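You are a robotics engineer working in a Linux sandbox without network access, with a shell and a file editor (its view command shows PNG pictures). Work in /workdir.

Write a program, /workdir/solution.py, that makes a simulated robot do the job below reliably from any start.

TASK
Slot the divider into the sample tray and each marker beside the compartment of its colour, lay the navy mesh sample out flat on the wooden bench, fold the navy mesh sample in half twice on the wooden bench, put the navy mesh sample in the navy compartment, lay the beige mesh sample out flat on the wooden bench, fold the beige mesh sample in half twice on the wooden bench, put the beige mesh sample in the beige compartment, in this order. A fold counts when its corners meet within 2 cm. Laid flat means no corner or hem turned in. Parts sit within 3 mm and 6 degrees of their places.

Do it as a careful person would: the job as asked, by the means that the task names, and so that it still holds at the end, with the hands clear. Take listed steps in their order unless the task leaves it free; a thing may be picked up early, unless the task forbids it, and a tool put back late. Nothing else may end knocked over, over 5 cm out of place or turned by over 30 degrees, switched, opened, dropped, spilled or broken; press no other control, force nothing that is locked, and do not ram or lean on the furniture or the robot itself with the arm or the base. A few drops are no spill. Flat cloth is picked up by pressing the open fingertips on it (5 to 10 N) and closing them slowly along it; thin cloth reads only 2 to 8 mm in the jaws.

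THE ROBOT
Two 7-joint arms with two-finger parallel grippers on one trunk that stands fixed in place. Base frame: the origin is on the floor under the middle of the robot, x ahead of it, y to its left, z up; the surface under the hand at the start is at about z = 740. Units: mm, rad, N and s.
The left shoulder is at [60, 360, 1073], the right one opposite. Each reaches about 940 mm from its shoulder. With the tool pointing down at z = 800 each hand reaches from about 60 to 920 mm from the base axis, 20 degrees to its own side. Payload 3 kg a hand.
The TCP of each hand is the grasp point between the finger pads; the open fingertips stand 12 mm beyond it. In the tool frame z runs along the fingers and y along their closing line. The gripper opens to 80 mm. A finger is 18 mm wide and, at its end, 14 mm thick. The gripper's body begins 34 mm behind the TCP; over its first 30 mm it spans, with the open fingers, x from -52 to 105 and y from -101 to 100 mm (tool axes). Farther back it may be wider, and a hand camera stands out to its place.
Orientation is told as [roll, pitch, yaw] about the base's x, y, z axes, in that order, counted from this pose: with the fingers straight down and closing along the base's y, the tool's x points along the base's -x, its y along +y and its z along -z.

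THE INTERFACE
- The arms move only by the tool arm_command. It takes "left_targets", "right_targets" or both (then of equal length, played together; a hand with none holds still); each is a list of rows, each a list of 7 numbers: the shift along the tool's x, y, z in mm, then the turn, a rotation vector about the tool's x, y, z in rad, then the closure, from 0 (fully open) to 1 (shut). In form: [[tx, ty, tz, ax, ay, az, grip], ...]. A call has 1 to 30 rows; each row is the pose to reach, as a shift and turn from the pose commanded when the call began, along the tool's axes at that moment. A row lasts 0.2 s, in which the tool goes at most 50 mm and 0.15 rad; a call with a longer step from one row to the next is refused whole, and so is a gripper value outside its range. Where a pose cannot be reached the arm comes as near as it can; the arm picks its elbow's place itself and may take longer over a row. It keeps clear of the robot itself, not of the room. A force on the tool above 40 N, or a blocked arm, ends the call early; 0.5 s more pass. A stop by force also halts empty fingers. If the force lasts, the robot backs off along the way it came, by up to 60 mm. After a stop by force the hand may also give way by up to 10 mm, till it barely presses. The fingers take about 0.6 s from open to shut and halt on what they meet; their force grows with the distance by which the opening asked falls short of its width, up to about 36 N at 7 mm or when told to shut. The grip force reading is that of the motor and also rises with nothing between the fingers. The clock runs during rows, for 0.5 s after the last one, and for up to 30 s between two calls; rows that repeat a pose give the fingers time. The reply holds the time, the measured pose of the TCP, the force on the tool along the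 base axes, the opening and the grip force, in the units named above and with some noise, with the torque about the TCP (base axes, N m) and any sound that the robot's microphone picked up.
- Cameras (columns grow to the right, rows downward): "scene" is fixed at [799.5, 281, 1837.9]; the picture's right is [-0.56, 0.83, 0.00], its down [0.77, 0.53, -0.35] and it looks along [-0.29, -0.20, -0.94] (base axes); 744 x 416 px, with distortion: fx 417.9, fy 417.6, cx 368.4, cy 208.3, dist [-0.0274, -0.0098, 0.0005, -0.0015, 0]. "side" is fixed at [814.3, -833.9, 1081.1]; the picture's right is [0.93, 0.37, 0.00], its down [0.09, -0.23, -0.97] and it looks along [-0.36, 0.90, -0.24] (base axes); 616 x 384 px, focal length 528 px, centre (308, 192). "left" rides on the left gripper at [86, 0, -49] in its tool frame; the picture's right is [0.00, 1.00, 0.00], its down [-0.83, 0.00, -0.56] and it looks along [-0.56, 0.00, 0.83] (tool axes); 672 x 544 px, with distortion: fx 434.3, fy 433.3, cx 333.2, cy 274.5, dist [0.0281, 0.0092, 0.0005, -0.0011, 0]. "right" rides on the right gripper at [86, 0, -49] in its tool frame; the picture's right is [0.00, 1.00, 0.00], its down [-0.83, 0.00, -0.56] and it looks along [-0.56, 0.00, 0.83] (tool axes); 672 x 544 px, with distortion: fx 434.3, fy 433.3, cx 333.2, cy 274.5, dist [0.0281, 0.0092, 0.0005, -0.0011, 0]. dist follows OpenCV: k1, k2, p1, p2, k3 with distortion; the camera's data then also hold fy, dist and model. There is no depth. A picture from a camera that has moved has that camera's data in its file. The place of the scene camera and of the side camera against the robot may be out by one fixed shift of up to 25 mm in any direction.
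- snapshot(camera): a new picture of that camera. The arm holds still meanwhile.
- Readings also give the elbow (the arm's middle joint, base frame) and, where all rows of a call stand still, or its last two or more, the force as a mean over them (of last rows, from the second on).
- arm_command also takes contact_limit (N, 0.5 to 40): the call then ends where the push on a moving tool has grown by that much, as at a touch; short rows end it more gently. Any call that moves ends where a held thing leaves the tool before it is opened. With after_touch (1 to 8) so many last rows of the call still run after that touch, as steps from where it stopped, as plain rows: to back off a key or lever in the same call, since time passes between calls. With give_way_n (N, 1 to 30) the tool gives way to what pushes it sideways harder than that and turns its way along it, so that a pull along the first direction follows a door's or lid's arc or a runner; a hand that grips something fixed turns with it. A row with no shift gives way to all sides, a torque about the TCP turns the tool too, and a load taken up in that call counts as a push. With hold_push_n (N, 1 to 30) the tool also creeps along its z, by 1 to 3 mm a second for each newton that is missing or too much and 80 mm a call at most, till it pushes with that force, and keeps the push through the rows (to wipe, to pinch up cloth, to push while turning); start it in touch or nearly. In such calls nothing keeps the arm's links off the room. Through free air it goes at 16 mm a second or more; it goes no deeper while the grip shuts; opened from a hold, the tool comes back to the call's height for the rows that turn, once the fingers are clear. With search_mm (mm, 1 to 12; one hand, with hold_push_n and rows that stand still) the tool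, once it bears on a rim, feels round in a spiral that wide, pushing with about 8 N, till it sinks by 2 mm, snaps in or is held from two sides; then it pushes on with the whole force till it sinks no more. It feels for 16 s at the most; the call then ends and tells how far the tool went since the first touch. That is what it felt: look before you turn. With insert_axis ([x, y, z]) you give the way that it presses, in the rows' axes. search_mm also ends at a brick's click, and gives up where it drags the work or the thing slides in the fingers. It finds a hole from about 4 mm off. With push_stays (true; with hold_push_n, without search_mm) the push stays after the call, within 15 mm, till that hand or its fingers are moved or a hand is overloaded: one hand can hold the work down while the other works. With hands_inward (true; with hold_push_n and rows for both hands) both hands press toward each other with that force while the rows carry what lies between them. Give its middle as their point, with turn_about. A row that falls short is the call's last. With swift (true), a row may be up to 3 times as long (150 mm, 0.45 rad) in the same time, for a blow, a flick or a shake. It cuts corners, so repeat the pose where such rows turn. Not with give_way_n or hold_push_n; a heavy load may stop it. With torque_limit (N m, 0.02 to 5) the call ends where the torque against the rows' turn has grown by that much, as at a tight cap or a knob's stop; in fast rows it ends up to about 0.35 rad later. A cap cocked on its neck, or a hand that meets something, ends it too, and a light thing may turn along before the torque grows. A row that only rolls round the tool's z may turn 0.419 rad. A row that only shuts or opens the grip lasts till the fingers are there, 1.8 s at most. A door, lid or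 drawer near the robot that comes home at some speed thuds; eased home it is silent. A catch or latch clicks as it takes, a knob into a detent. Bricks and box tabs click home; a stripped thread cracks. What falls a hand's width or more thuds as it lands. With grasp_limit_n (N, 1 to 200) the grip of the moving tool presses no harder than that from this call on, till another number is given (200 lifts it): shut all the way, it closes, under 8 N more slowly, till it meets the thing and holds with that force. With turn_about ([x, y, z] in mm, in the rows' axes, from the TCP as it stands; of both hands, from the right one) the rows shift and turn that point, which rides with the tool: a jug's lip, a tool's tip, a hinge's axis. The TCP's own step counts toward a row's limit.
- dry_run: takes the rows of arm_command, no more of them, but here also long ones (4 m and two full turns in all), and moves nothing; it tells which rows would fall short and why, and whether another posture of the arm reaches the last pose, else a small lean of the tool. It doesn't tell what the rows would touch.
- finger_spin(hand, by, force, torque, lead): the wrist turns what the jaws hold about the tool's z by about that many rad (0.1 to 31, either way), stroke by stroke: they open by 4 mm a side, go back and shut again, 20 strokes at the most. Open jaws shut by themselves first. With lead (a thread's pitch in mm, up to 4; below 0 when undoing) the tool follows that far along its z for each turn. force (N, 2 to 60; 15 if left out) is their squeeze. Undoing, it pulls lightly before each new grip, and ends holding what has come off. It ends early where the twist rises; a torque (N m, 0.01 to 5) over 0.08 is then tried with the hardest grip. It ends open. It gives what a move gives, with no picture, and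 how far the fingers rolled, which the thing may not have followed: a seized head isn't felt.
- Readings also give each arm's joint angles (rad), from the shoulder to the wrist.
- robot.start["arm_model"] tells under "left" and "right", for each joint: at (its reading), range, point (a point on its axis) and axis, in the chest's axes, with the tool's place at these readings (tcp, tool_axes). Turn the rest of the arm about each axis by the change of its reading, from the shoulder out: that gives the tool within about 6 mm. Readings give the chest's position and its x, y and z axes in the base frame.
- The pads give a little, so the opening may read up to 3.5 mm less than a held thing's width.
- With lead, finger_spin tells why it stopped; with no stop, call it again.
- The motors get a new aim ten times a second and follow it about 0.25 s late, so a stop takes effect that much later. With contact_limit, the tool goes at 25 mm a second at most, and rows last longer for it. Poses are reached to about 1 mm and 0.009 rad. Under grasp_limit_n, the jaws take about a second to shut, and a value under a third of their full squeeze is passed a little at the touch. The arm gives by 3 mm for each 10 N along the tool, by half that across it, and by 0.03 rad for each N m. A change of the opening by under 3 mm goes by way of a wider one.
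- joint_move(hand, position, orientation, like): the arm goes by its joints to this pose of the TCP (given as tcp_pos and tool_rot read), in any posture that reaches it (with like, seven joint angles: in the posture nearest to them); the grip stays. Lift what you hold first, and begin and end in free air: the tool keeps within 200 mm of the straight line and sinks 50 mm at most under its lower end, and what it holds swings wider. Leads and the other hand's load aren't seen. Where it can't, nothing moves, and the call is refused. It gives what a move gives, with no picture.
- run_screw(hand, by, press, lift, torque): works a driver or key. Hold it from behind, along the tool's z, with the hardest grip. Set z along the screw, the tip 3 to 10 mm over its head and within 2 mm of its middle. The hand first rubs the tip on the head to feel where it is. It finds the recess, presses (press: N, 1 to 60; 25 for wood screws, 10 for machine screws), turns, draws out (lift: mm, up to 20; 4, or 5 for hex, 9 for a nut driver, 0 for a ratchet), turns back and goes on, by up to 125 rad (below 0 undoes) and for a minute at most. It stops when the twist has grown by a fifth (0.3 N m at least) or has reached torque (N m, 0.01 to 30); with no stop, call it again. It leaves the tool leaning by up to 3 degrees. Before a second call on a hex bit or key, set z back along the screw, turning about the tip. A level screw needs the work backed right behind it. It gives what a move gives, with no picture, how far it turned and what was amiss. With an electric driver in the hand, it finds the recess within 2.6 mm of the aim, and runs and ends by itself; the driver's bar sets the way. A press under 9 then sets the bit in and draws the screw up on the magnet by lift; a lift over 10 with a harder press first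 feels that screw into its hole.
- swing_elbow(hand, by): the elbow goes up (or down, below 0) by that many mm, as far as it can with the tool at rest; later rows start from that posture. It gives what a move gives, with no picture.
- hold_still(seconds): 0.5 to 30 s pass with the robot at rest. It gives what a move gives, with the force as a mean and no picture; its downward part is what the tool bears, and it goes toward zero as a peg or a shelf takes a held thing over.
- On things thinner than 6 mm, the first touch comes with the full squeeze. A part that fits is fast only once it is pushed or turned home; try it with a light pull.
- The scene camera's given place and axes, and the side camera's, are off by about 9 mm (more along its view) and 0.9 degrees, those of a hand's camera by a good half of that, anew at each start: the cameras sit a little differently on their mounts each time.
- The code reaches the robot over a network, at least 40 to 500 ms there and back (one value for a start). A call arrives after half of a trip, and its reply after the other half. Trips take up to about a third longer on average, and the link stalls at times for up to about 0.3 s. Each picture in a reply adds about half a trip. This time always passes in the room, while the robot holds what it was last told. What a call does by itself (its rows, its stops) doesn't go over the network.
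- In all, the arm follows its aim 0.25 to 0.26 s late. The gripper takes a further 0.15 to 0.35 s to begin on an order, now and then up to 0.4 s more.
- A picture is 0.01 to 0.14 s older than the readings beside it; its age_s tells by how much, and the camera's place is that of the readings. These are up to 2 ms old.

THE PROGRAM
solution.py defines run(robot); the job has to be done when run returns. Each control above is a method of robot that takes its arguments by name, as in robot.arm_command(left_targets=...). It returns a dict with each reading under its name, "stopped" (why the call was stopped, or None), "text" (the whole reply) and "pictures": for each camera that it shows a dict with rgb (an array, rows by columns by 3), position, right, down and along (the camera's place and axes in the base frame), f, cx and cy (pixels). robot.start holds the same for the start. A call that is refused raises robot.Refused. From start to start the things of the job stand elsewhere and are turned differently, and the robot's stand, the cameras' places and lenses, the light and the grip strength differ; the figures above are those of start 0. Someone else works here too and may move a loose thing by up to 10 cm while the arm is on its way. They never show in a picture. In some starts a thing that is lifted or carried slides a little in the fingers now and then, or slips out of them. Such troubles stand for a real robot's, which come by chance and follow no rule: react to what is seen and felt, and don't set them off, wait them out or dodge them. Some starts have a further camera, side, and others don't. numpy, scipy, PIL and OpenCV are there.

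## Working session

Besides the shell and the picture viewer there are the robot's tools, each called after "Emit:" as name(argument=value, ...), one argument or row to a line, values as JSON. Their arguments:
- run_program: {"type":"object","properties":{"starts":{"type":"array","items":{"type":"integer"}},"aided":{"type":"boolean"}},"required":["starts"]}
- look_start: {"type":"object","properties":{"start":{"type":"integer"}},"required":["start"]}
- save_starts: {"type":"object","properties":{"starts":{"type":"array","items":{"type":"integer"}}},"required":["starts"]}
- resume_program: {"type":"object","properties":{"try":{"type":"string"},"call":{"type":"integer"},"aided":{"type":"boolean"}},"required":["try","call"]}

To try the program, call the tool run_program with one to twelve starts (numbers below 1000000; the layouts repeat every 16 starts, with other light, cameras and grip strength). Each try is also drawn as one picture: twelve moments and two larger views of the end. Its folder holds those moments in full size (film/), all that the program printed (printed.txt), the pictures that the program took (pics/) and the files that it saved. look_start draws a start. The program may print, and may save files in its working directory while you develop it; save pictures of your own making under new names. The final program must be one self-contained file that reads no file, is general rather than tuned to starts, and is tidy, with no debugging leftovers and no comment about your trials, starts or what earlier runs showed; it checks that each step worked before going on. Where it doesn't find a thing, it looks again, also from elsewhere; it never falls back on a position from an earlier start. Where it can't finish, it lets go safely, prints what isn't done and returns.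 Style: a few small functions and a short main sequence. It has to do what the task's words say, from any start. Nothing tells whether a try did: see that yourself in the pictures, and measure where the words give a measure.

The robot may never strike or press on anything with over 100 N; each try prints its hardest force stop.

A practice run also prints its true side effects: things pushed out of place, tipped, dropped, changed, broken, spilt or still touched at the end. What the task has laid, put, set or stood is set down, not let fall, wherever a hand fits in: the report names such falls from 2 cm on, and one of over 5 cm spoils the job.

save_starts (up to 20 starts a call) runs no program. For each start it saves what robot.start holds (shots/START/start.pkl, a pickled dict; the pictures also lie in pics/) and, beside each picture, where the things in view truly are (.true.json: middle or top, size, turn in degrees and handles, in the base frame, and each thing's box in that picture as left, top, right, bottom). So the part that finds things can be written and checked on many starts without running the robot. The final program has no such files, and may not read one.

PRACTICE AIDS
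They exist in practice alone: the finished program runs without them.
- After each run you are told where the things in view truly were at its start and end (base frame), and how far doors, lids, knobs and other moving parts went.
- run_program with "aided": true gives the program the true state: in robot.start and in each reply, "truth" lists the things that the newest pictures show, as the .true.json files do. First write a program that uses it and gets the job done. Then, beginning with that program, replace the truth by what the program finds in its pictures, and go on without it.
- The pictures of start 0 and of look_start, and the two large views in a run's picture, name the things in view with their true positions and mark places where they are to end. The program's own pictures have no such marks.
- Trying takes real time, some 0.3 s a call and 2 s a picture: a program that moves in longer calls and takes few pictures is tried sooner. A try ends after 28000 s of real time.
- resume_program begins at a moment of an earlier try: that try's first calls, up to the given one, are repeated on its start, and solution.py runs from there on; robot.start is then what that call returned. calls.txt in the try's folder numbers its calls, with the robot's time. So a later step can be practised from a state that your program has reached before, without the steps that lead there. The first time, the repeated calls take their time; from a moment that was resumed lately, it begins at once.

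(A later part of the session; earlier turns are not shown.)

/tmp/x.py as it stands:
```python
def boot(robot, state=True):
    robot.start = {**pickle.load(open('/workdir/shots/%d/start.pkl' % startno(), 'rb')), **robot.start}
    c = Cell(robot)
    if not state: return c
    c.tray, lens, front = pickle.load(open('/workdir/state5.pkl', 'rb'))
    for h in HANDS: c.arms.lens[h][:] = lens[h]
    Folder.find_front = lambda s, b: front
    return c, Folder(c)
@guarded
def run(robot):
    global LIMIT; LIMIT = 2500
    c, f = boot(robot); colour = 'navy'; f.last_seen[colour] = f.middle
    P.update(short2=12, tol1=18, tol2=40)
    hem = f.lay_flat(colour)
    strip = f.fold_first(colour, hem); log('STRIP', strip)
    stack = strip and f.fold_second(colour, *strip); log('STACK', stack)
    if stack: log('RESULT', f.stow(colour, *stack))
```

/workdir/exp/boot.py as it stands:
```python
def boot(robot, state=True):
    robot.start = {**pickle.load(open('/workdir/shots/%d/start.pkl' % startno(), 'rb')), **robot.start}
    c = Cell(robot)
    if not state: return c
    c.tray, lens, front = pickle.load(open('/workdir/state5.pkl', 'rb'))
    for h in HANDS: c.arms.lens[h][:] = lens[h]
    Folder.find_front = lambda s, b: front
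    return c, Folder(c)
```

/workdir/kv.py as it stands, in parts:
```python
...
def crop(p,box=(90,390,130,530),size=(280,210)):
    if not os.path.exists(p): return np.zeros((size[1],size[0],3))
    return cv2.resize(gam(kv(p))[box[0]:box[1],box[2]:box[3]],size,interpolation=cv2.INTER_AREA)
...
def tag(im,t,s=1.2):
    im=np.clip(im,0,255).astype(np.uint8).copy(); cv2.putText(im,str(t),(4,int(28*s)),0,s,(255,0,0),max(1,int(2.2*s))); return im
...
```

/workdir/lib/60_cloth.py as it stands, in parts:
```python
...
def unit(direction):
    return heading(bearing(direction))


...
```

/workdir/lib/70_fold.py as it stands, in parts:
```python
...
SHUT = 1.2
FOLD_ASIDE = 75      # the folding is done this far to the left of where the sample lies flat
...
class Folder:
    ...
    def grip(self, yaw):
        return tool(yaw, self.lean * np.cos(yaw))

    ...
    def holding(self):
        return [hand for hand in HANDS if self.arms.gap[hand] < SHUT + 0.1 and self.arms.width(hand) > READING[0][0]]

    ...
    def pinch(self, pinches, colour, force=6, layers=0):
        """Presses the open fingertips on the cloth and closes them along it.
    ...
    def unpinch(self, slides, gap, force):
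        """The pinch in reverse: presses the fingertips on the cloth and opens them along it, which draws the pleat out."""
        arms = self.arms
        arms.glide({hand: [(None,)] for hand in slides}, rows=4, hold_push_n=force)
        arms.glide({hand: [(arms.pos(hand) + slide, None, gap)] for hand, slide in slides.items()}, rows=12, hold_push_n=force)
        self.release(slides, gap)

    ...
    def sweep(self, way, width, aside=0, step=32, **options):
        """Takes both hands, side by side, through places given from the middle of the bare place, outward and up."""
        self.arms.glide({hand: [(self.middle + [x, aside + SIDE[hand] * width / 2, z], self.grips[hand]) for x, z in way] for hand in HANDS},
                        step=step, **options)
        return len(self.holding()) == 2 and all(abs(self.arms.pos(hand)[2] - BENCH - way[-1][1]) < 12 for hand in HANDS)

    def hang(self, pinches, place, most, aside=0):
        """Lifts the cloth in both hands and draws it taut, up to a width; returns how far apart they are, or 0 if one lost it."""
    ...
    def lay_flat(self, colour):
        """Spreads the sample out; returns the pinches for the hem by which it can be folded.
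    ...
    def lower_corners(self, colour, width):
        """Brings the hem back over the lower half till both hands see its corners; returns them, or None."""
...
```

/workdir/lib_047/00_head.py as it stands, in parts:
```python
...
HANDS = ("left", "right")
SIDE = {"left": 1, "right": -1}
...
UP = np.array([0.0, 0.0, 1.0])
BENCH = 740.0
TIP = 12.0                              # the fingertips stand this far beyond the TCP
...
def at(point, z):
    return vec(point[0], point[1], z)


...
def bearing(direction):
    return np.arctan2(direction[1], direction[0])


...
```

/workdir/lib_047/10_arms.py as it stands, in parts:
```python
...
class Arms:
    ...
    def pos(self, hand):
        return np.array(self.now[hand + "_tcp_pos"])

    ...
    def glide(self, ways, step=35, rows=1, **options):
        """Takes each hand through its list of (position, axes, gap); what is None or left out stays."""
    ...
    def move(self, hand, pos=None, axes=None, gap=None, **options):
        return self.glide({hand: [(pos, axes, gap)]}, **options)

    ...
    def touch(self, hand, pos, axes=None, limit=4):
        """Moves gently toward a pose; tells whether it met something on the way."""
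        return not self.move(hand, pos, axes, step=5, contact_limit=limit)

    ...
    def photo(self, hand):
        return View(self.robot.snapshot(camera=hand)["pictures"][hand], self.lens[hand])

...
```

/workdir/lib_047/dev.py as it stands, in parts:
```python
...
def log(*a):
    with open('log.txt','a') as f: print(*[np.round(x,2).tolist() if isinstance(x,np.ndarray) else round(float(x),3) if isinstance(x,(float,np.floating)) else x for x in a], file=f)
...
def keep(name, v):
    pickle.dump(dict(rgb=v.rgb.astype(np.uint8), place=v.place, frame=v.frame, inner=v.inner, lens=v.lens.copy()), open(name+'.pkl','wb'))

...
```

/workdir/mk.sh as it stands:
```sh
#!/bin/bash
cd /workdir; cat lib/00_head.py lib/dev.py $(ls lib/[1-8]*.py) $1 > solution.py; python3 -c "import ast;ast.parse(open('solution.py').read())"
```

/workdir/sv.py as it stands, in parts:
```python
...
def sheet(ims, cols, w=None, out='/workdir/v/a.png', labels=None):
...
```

View /workdir/v/a.png

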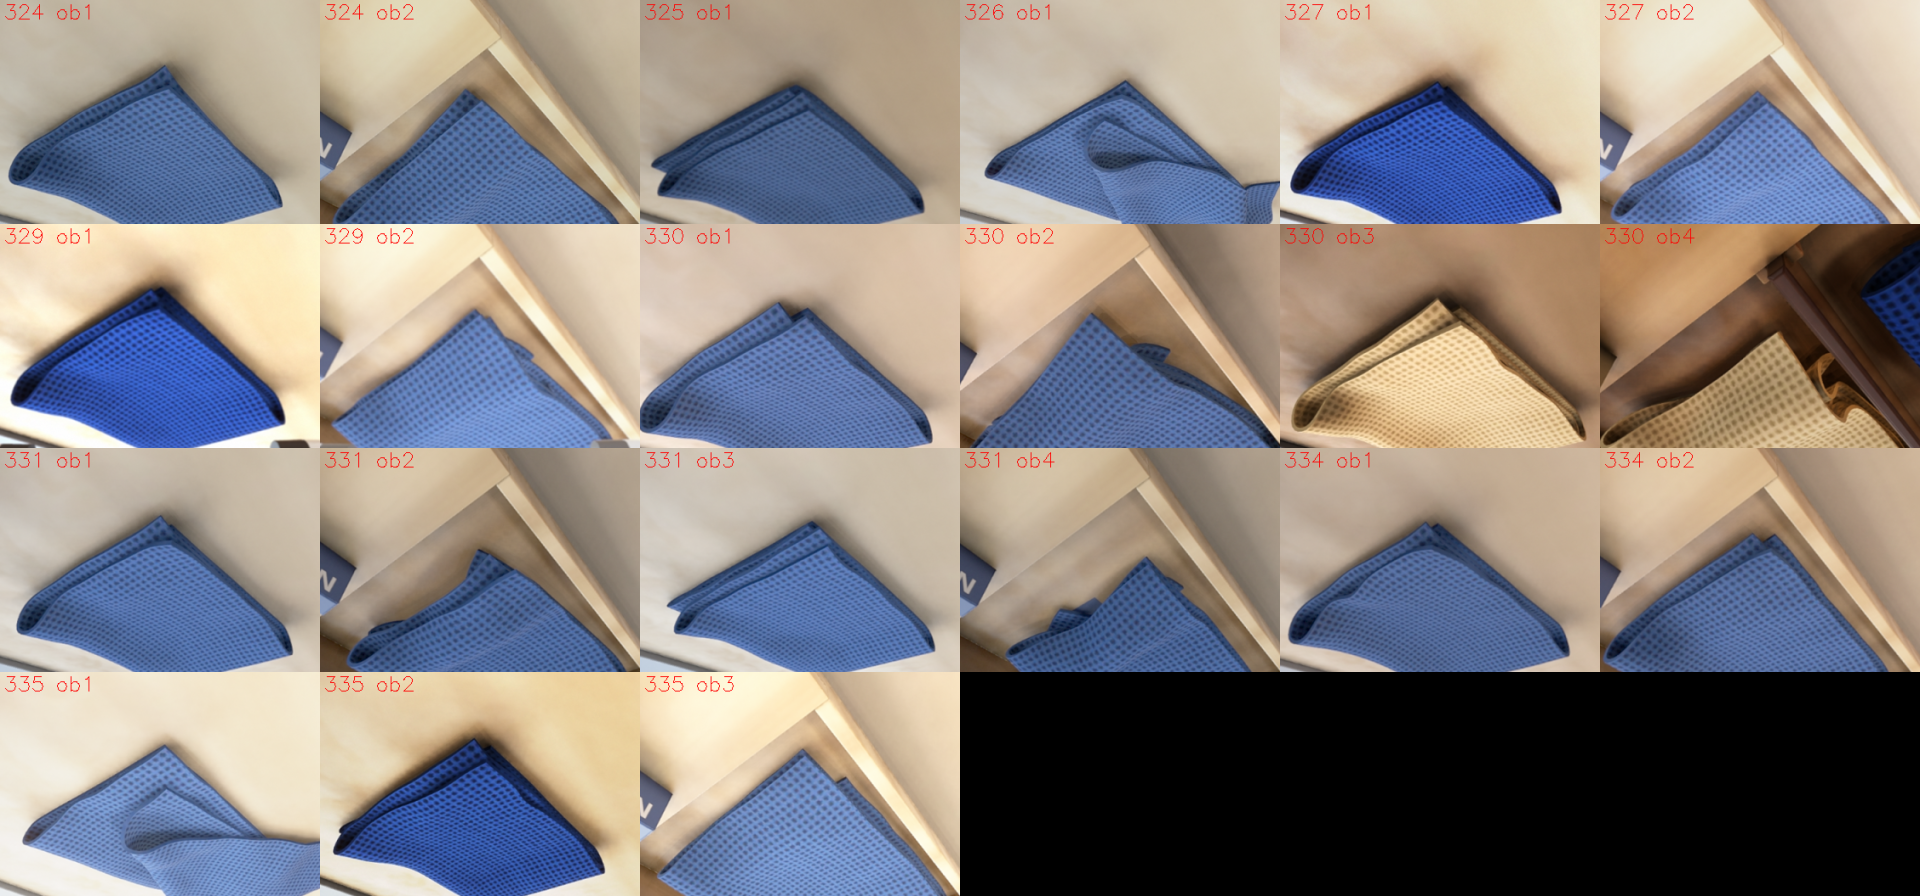

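```bash
cd /workdir; grep -v "^  #" runs/048_start333/log.txt | grep -E "^see|^lay|taut" | sed -n 16,60p | sed 's/\.0\b//g' | tr '\n' '|' | sed 's/|see/\nsee/g'; echo; grep -v "^  #" runs/048_start334/log.txt | grep -E "^see|^lay|taut" | tail -36 | sed 's/\.0\b//g' | tr '\n' '|' | sed 's/|see/\nsee/g'; cat ms.py; python3 ms.py 048 8 240 333:14-28 334:16-24
```

```text
see s12 navy 57161 True [523, 60] 387 152 88.9 [60, 100, 108, 52] |lay thread 0 327
see s13 navy 57624 True [524, 60] 388 153 89.3 [120, 120, 120, 120] |lay thread 0 378|taut True 238.1 259.3
see s14 navy 84371 True [552, 13] 379 229 88.8 [120, 120, 120] |lay hem -1 0
see s15 navy 92171 True [515, -17] 378 285 90.4 [120, 62, 68, 120] |lay hem -1 0|taut True 271.201 277.1
see s16 navy 103126 True [506, -18] 398 279 90 [120, 120, 120, 120] |lay hem -1 0|taut True 265.4 277.701
see s17 navy 102027 True [504, -16] 397 276 89.8 [120, 120, 120, 52] |lay hem -1 0|taut True 266.7 277.208
see s18 navy 101976 True [505, -17] 396 276 90 [120, 120, 120, 56] |lay hem -1 0|taut True 267.106 277.401
see s19 navy 101967 True [504, -16] 398 277 89.8 [120, 120, 120, 56] |lay hem -1 0|taut True 265.1 278.801
see s20 navy 103761 True [510, -19] 396 286 90 [120, 120, 120, 120] |lay hem -1 0|taut True 267.3 277.6
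see s21 navy 102140 True [505, -18] 397 277 89.7 [120, 120, 120, 120] |lay hem -1 0|taut True 266.309 278.3
see s22 navy 103618 True [510, -18] 396 285 89.6 [120, 120, 120, 120] |lay hem -1 0|taut True 267.206 277.901
see s23 navy 102179 True [504, -16] 398 277 90 [120, 120, 120, 120] |lay hem -1 0|taut True 264.1 277.701
see s24 navy 109685 True [518, -23] 383 302 89.3 [120, 120, 120, 120] |lay hem 1 0
see s25 navy 110069 True [533, -22] 381 303 95.2 [120, 60, 120, 120] |lay hem -1 0
see s26 navy 110506 True [518, -22] 383 302 89.6 [120, 120, 120, 120] |lay hem 1 0
see s27 navy 109661 True [536, -28] 383 302 95.9 [120, 120] |lay thread 0 919|taut True 262.337 276.207
see s28 navy 75896 True [568, 17] 379 206 90 [120, 120, 120] |lay hem -1 0|
taut True 271.655 276.4
see s08 navy 111492 True [521, -2] 380 301 88.4 [120, 120, 120, 120] FLAT
see s12 navy 28733 True [531, -25] 194 156 90 [120, 120, 120, 120] 
see s13 navy 28941 True [503, -340] 191 159 88.1 [120, 120, 120] 
see s15 beige 61542 True [739, 294] 341 248 112.3 [120, 120] |lay drag 0 0
see s16 beige 95631 True [545, 63] 370 305 106.3 [120, 97, 120, 120] |lay hem -1 0|taut True 259.054 276.901
see s17 beige 110517 True [517, -5] 384 300 90.7 [120, 120, 120] |lay hem -1 0|taut True 268.601 276.701
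see s18 beige 111125 True [514, -8] 386 300 91.6 [120, 120, 120] |lay hem -1 0|taut True 267.841 277.502
see s19 beige 111286 True [510, -4] 387 299 90.9 [120, 120] |lay hem -1 0|taut True 265.822 277.601
see s20 beige 110665 True [513, -6] 388 300 91.2 [120, 120] |lay hem -1 0|taut True 267.32 277.9
see s21 beige 112389 True [504, -5] 381 301 90.9 [120, 120, 120] |lay hem 1 0
see s22 beige 110698 True [531, -6] 383 300 90 [98, 120, 120, 120] |lay hem -1 0|taut True 272.411 276.701
see s23 beige 108914 True [509, -5] 384 302 86.2 [120, 114, 120] |lay hem 1 0
see s24 beige 110539 True [537, 12] 380 304 83.2 [120, 120, 54, 120] |lay hem -1 0|taut True 272.181 277.101
see s25 beige 108847 True [520, -1] 389 301 89.3 [120, 91, 120, 120] |lay hem -1 0|taut True 269.302 277.101
see s26 beige 107423 True [522, 2] 390 299 90.5 [120, 120, 120] |lay hem -1 0|import sys,cv2,numpy as np
# ms.py RUN cols width  start:n,n,n ...
run,cols,w=sys.argv[1],int(sys.argv[2]),int(sys.argv[3]); ims=[]
for a in sys.argv[4:]:
    s,ns=a.split(':')
    for n in ns.split(','):
        for k in (range(int(n.split('-')[0]),int(n.split('-')[-1])+1)):
            im=cv2.imread(f'/workdir/runs/{run}_start{s}/s{k:02d}.jpg')
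            if im is None: continue
            im=cv2.resize(im[70:-130,50:-50],(w,w*460//560),interpolation=cv2.INTER_AREA); cv2.putText(im,f'{s}:{k}',(2,14),0,0.5,(0,0,255),2); ims.append(im)
ims+=[ims[0]*0]*(-len(ims)%cols)
cv2.imwrite('/workdir/v/a.png',np.vstack([np.hstack(ims[i:i+cols]) for i in range(0,len(ims),cols)]))
```

View /workdir/v/a.png

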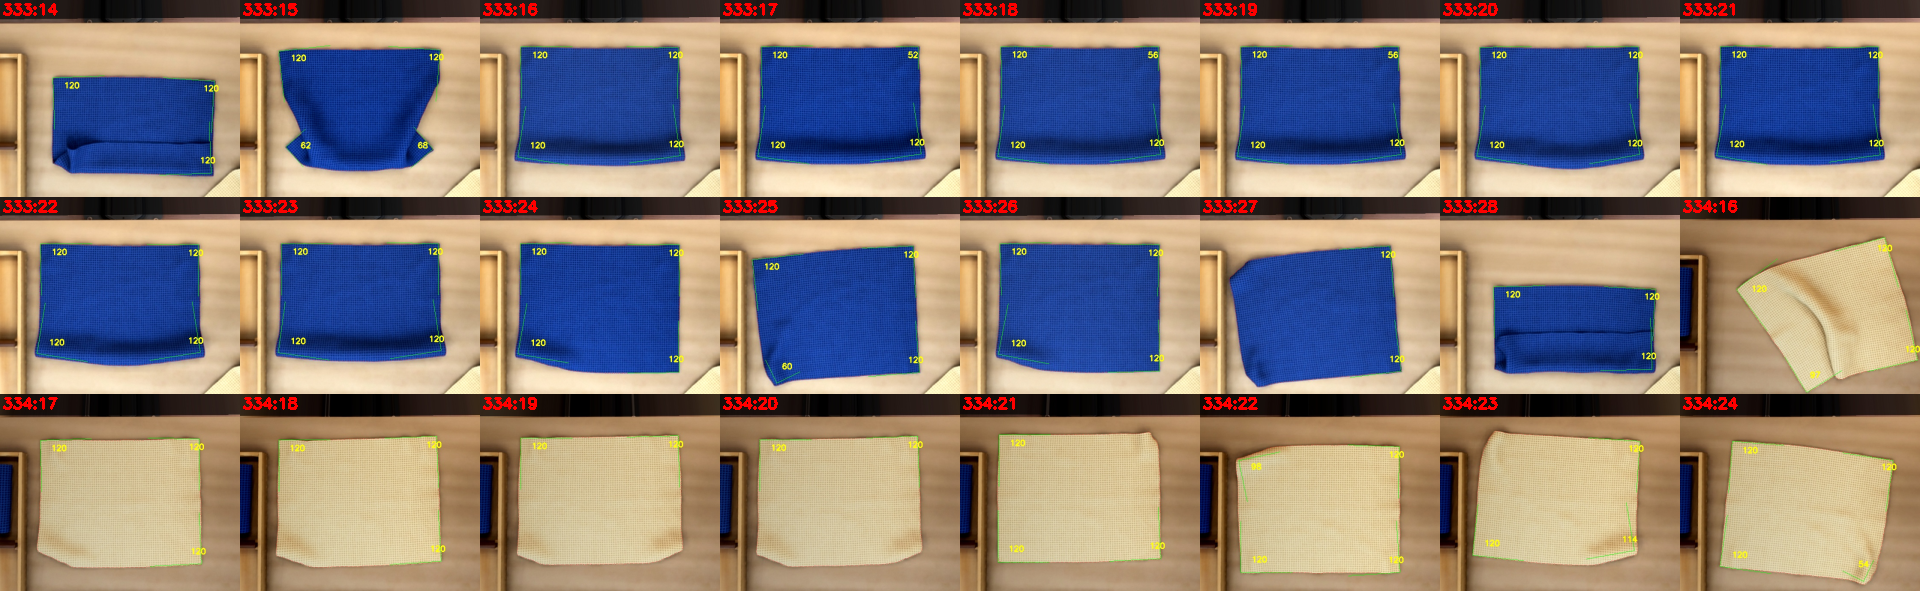

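```bash
cd /workdir; grep -n "def lay_by_hem" -A4 lib_046/70_fold.py lib_045/70_fold.py | cut -c1-190; for s in 326 335 324; do grep -m1 -A24 "STRIP True" runs/048_start$s/log.txt | grep -v snap | cut -c1-150 | tail -14 | head -10; echo; done; python3 ms.py 048 6 320 326:20-25 335:9-14
```

```text
lib_046/70_fold.py:314:    def lay_by_hem(self, width, way, aside=0):
lib_046/70_fold.py-315-        """Draws the hanging sample down onto the bare place, outward (1) or toward the robot (-1)."""
lib_046/70_fold.py-316-        if self.sweep([(way * x, z) for x, z in ((-175, 315), (-125, 275), (10, 135), (110, 60))], width):
lib_046/70_fold.py-317-            self.land(self.middle + [135 * way, 0, 0], vec(0, 1, 0), vec(way, 0, 0), width)
lib_046/70_fold.py-318-
  #582 arm_c 2s t=1060  l [463.4, 43.9, 760.1] f[0.3, -0.8, 0.5] w62.1
  #583 arm_c 4s t=1061  l [464.0, 43.1, 757.3] f[0.0, 2.5, 9.2] w61.8
  #584 arm_c 13s t=1065  l [465.0, 17.9, 758.1] f[0.0, 3.6, 9.3] w9.4
pinched [9.4] [[465.0, 18.0, 758.0]] 9 2
  #585 arm_c 18s t=1070  l [465.6, -226.0, 779.1] f[0.7, 0.1, 1.1] w6.2
  #586 arm_c 5s t=1071  l [465.6, -226.1, 779.2] f[0.1, 0.4, -1.0] w78.1
  #587 arm_c 7s t=1073  l [464.2, -226.0, 948.5] f[-0.1, -0.2, -0.3] w78.1
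  #588 joint 2s t=1076  l [383.2, 287.3, 1120.0] f[-0.4, 0.9, -0.4] w78.1
  #589 joint 3s t=1079  r [461.0, -280.2, 919.7] f[0.2, -0.1, 0.2] w79.0
  #590 arm_c 1s t=1080  r [462.2, -279.5, 908.1] f[0.5, 0.3, -0.3] w79.0

  #384 arm_c 7s t=697 stopped in row 6 (left hand): the force on the tool changed by as much as was asked; the commanded pose now lies on the row's li
  #385 arm_c 7s t=699  l [512.5, 203.6, 757.3] f[-0.7, 0.3, 9.2] w62.5
  #386 arm_c 23s t=703  l [514.5, 178.1, 758.0] f[0.1, 2.0, 9.6] w8.6
pinched [8.6] [[514.0, 178.0, 758.0]] 9 2
  #387 arm_c 32s t=708  l [516.4, -65.0, 779.8] f[-0.5, 1.6, -1.3] w4.5
  #388 arm_c 11s t=710  l [516.3, -64.8, 779.7] f[0.4, -0.3, 0.5] w78.0
  #389 arm_c 11s t=712  l [517.1, -63.5, 948.0] f[0.7, 0.1, -1.0] w78.0
  #390 joint 4s t=715  l [433.0, 441.1, 1120.2] f[-0.3, 0.6, -0.5] w78.0
  #391 joint 5s t=718  r [514.2, -118.9, 919.7] f[0.1, 0.3, 0.0] w79.9
  #392 arm_c 2s t=719  r [514.7, -120.4, 909.3] f[-0.5, -0.2, 0.3] w79.9

  #769 arm_c 3s t=1478  l [511.5, 249.4, 758.5] f[0.1, 0.2, 2.1] w62.2
  #770 arm_c 5s t=1480  l [511.7, 249.5, 757.8] f[-3.0, 1.4, 8.9] w62.2
  #771 arm_c 17s t=1483  l [512.3, 223.7, 757.9] f[-0.6, 3.1, 10.5] w8.9
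pinched [8.9] [[512.0, 224.0, 758.0]] 9 2
  #772 arm_c 25s t=1488  l [506.9, -15.4, 779.6] f[-0.6, 0.3, 0.3] w8.8
  #773 arm_c 8s t=1490  l [506.8, -15.3, 779.9] f[0.0, 0.3, -0.2] w78.1
  #774 arm_c 9s t=1492  l [507.6, -14.6, 949.8] f[-0.4, -0.2, 0.3] w78.1
  #775 joint 3s t=1495  l [433.2, 491.5, 1120.4] f[-0.4, -0.2, 0.4] w78.1
  #776 joint 4s t=1499  r [502.3, -68.9, 920.4] f[-0.2, -0.4, -0.2] w79.6
  #777 arm_c 1s t=1500  r [501.9, -70.5, 906.6] f[-0.2, 0.1, 0.6] w79.6
```

View /workdir/v/a.png

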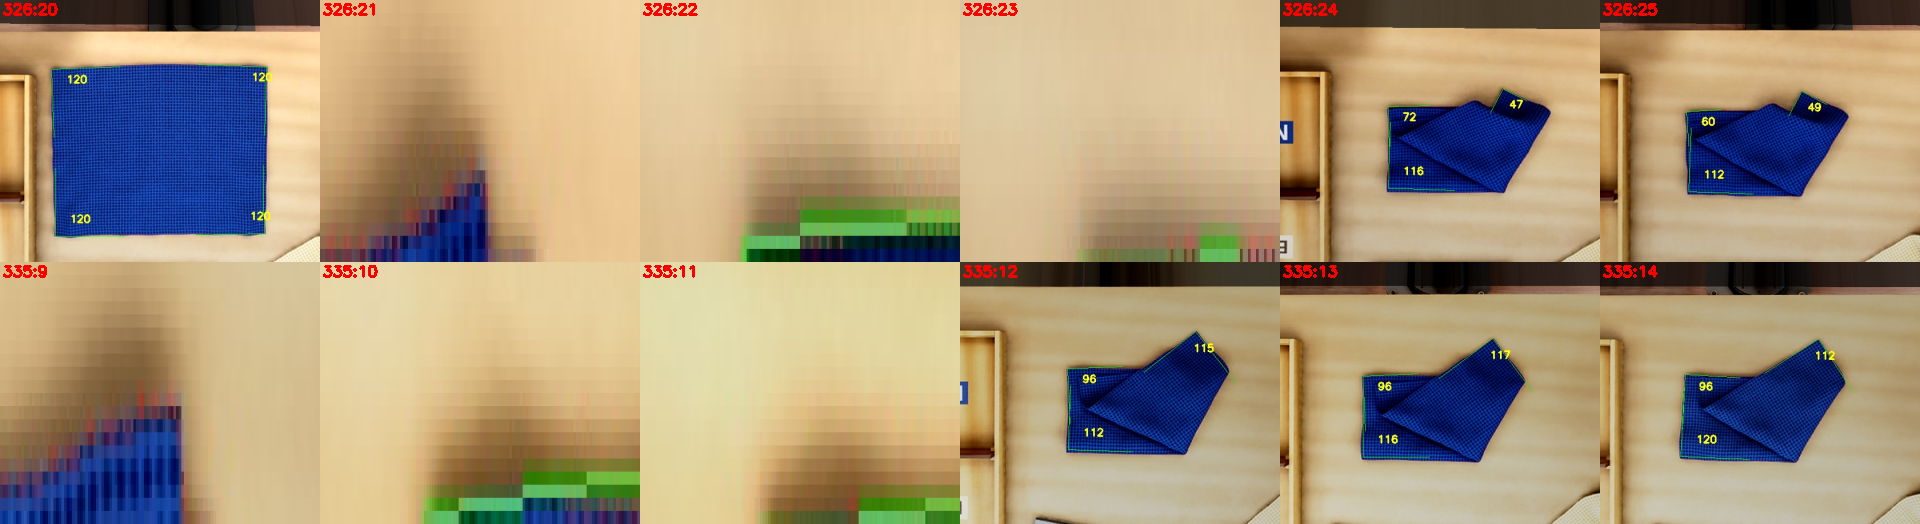

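```bash
cd /workdir; python3 ms.py 048 10 196 325:1-7 325:14-30 329:23-32 331:20-29 330:24-31 335:28-33
```

```text
(no output)
```

View /workdir/v/a.png

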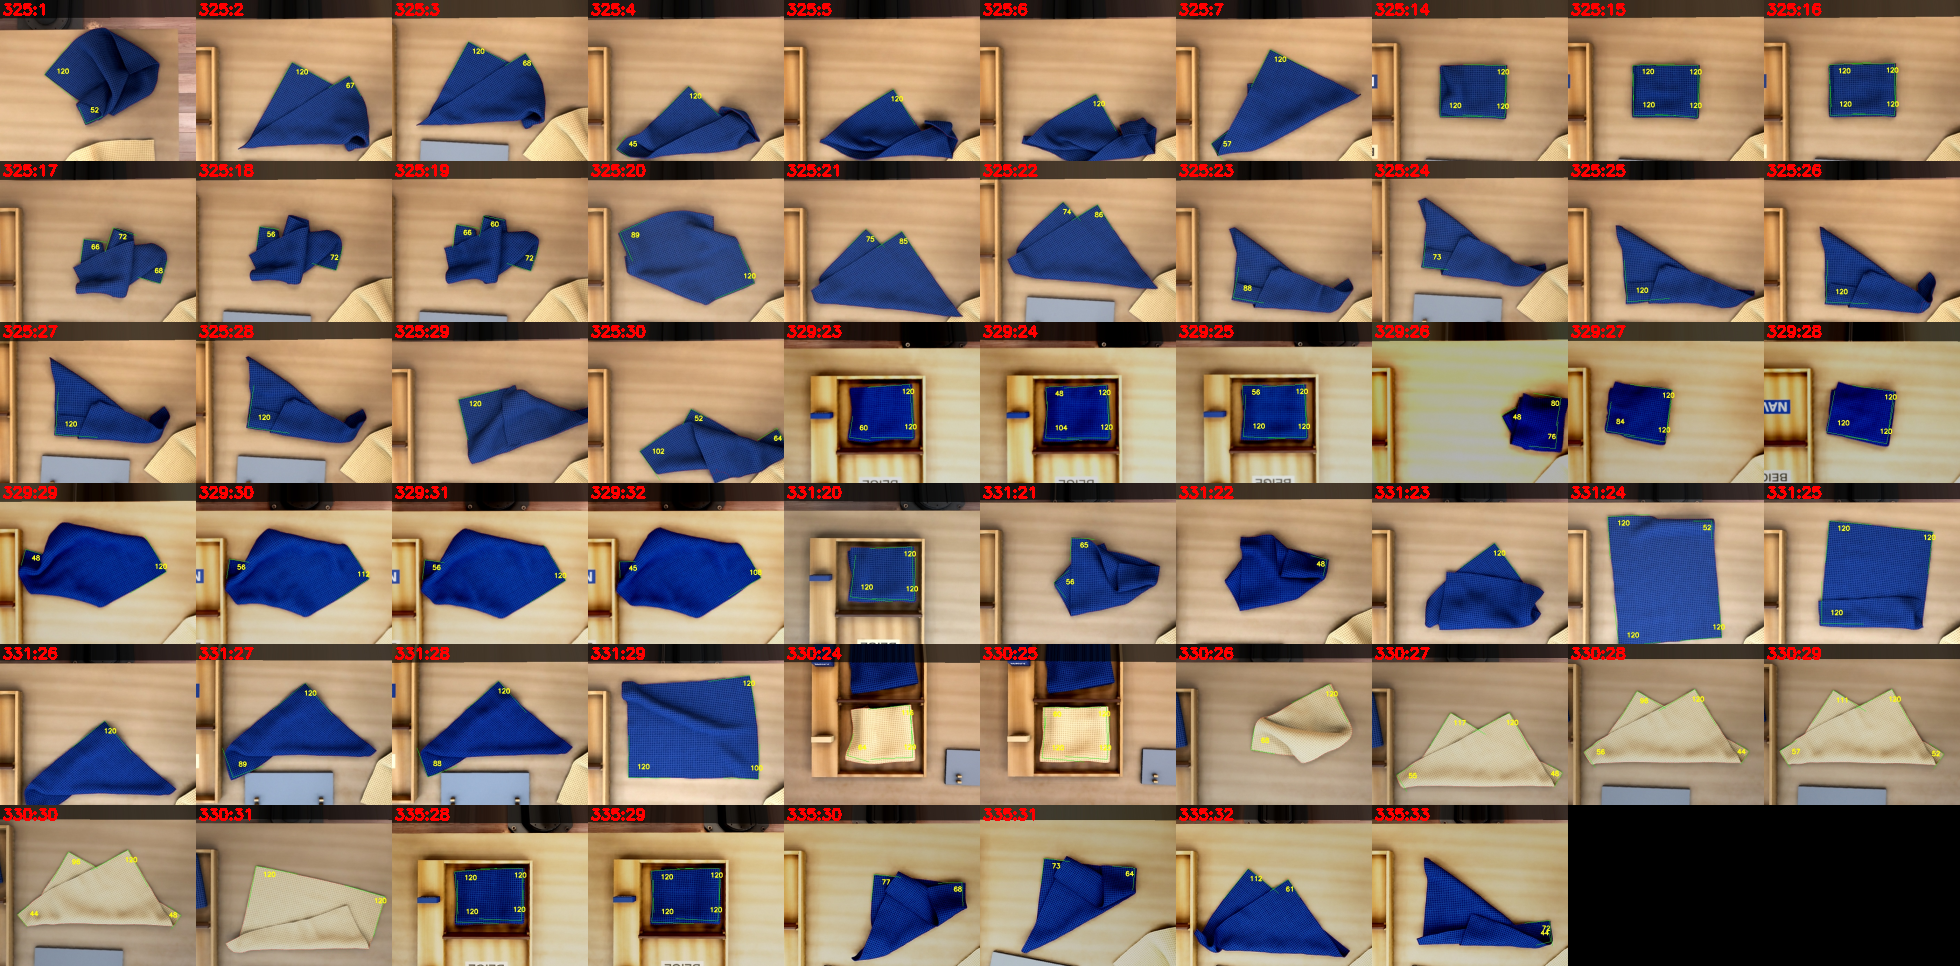

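```bash
cd /workdir; cp -r lib lib_048
cat > exp/g8.py <<'E'
def shots(f, tag):
    for h in HANDS: keep('p%02d_%s_%s' % (next(CNT), tag, h[0]), f.arms.photo(h))
import itertools; CNT = itertools.count()
def land2(f, middle, along, width, how):
    arms, forward, axes = f.arms, -np.cross(along, UP), f.grip(bearing(along) - np.pi / 2)
    def pose(hand, height, short, out=0):
        return at(middle + along * SIDE[hand] * (width / 2 + out) - forward * short, BENCH + 3 + height) - axes[:, 2] * TIP, axes
    h = 18 if how == 'draw' else how; s = 0.43 * (h - 20)
    arms.glide({hand: [pose(hand, *step) for step in ((h + 20, s + 13), (h + 3, s + 2), (h, s))] for hand in HANDS}, step=8)
    if how == 'draw':
        arms.move('left', gap=13); shots(f, 'loose')
        arms.move('left', *pose('left', h, s, 28), step=6); keep('p%02d_half_l' % next(CNT), arms.photo('left'))
        arms.move('left', *pose('left', h, s, 58), step=6); keep('p%02d_out_l' % next(CNT), arms.photo('left'))
        arms.glide({'left': [pose('left', 32, s, 58), pose('left', 32, s, 25)]}, step=15)
        arms.touch('left', pose('left', 0, s, 25)[0], limit=3)
        arms.move('right', gap=13)
        arms.move('right', *pose('right', h, s, 58), step=6); keep('p%02d_out_r' % next(CNT), arms.photo('right'))
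        arms.glide({hand: [(arms.pos(hand) + UP * 30,), pose(hand, 110, 10, 20) + (76,)] for hand in HANDS}, step=20)
    else:
        arms.glide({hand: [(None, None, 76)] for hand in HANDS})
        arms.glide({hand: [(arms.pos(hand) + UP * 30,), pose(hand, 110, 10, 20)] for hand in HANDS}, step=20)
    shots(f, 'end%s' % how)
    for k in range(3):
        arms.glide({hand: [pose(hand, 40, 0, 20) + (76,), pose(hand, 15, 0, 20), (None, None, SHUT)] for hand in HANDS}, step=25, rows=3)
        got = f.holding(); log('REGRASP', how, k, [arms.width(h) for h in HANDS])
        arms.glide({hand: [pose(hand, 42, 4, 16), (None, None, 76)] for hand in HANDS}, step=12, rows=3)
        if not got: break
        arms.glide({hand: [pose(hand, 110, 10, 20)] for hand in HANDS}, step=20); shots(f, 'rep')
@guarded
def run(robot):
    global LIMIT; LIMIT = 900
    c, f = boot(robot); colour = 'navy'; f.last_seen[colour] = f.middle + [0, 27, 0]; arms = f.arms
    hem = f.lay_flat(colour); f.pinch(hem, colour)
    width = f.hang(hem, (-160, 310), 0, FOLD_ASIDE)
    f.sweep([(-158, 305), (-105, 278), (-45, 242), (75, 155), (58, 128)], width, FOLD_ASIDE, step=28)
    below = f.lower_corners(colour, width); along = unit(below[0] - below[1]); across = np.cross(along, UP)
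    middle = np.mean(below, 0) + across * 13 - along * 4
    for how in ('draw', 12, 38, 'draw', 12):
        land2(f, middle, along, width, how)
        axes = f.grip(bearing(along) - np.pi / 2)
        def pose(hand, height, out): return at(middle + across * 3 + along * SIDE[hand] * out, BENCH + height) - axes[:, 2] * TIP, axes
        for force in (2, 1.2, 3):
            arms.glide({h: [pose(h, 25, 150) + (46,)] for h in HANDS}, step=15, rows=3)
            arms.glide({h: [pose(h, 7.5, 150)] for h in HANDS}, step=5, contact_limit=3)
            arms.glide({h: [(None,)] for h in HANDS}, rows=4, hold_push_n=force)
            arms.glide({h: [(arms.pos(h) - along * SIDE[h] * 17, None, SHUT)] for h in HANDS}, rows=10, hold_push_n=force)
            log('REPINCH', force, [arms.width(h) for h in HANDS])
            if all(2.2 < arms.width(h) < 7.7 for h in HANDS): break
            f.unpinch({h: along * SIDE[h] * 17 for h in HANDS}, 46, 2)
        else: return
        width = f.width(); arms.glide({h: [(arms.pos(h) + UP * 45 + across * 18,)] for h in HANDS}, step=12)
E
cat exp/boot.py exp/g8.py > /tmp/x.py; ./mk.sh /tmp/x.py; python3 -c "import solution"
```

```text
(no output)
```

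Emit:
resume_program(
  try="037_start5",
  call=34,
)

```text
start 5: the program ran to its end; ended at 201 s after 69 calls; force stops 0; side effects: none; picture: runs/049_start5/film.png
truly, at the start (base frame, mm): tray divider middle [758.0, -1.0, 767.0], turned -94.0 degrees; navy marker middle [673.0, -82.0, 770.0], turned -8.0 degrees; beige marker middle [709.0, 122.0, 770.0], turned -82.0 degrees; navy mesh sample middle [406.0, 356.0, 756.0]; wooden bench top [673.0, -210.0, 740.0], turned -90.0 degrees; navy compartment top [453.0, -319.0, 746.0], turned -90.0 degrees; beige mesh sample middle [724.0, 351.0, 756.0]; beige compartment top [653.0, -319.0, 746.0], turned -90.0 degrees; sample tray middle [553.0, -350.0, 755.0], turned -90.0 degrees; divider rest middle [728.0, 1.0, 749.0], turned -94.0 degrees
truly, at the end (base frame, mm): tray divider middle [758.0, -1.0, 767.0], turned -94.0 degrees; navy marker middle [665.0, -81.0, 769.0], turned -6.0 degrees; beige marker middle [709.0, 122.0, 770.0], turned -82.0 degrees; navy mesh sample middle [465.0, 103.0, 745.0]; wooden bench top [673.0, -210.0, 740.0], turned -90.0 degrees; navy compartment top [453.0, -319.0, 746.0], turned -90.0 degrees; beige mesh sample middle [724.0, 351.0, 756.0]; beige compartment top [653.0, -319.0, 746.0], turned -90.0 degrees; divider rest middle [728.0, 1.0, 749.0], turned -94.0 degrees; sample tray middle [553.0, -350.0, 755.0], turned -90.0 degrees
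```

```bash
cd /workdir; grep -v "^  #" runs/049*/log.txt; cat > t37.py <<'E'
exec(open('kv.py').read()); import sys
fs=sorted(glob.glob(f'runs/{sys.argv[1]}*/p[0-9]*.pkl'))
sheet([tag(crop(f,(150,544,90,580),(392,315)),os.path.basename(f)[1:-4],1.0) for f in fs],int(sys.argv[2]),w=int(sys.argv[3]))
E
python3 t37.py 049 7 275
```

```text
zone 263.142 22.46 0.069
see s01 navy 110862 True [433.0, 16.0] 379 301 90.0 [120, 120, 120, 120] FLAT
still left [0.39, 1.49]
still right [0.4, 2.47]
pinched [7.7, 4.1] [[300.0, 151.0, 756.0], [300.0, -113.0, 756.0]] 6 0
below left [[-3.0, 2.0]]
below right [[-5.0, -6.0]]
REGRASP draw 0 [4.1, 2.5]
REGRASP draw 1 [0.0, 0.2]
REPINCH 2 [8.1, 4.5]
REPINCH 1.2 [8.4, 4.8]
REPINCH 3 [8.1, 7.9]
```

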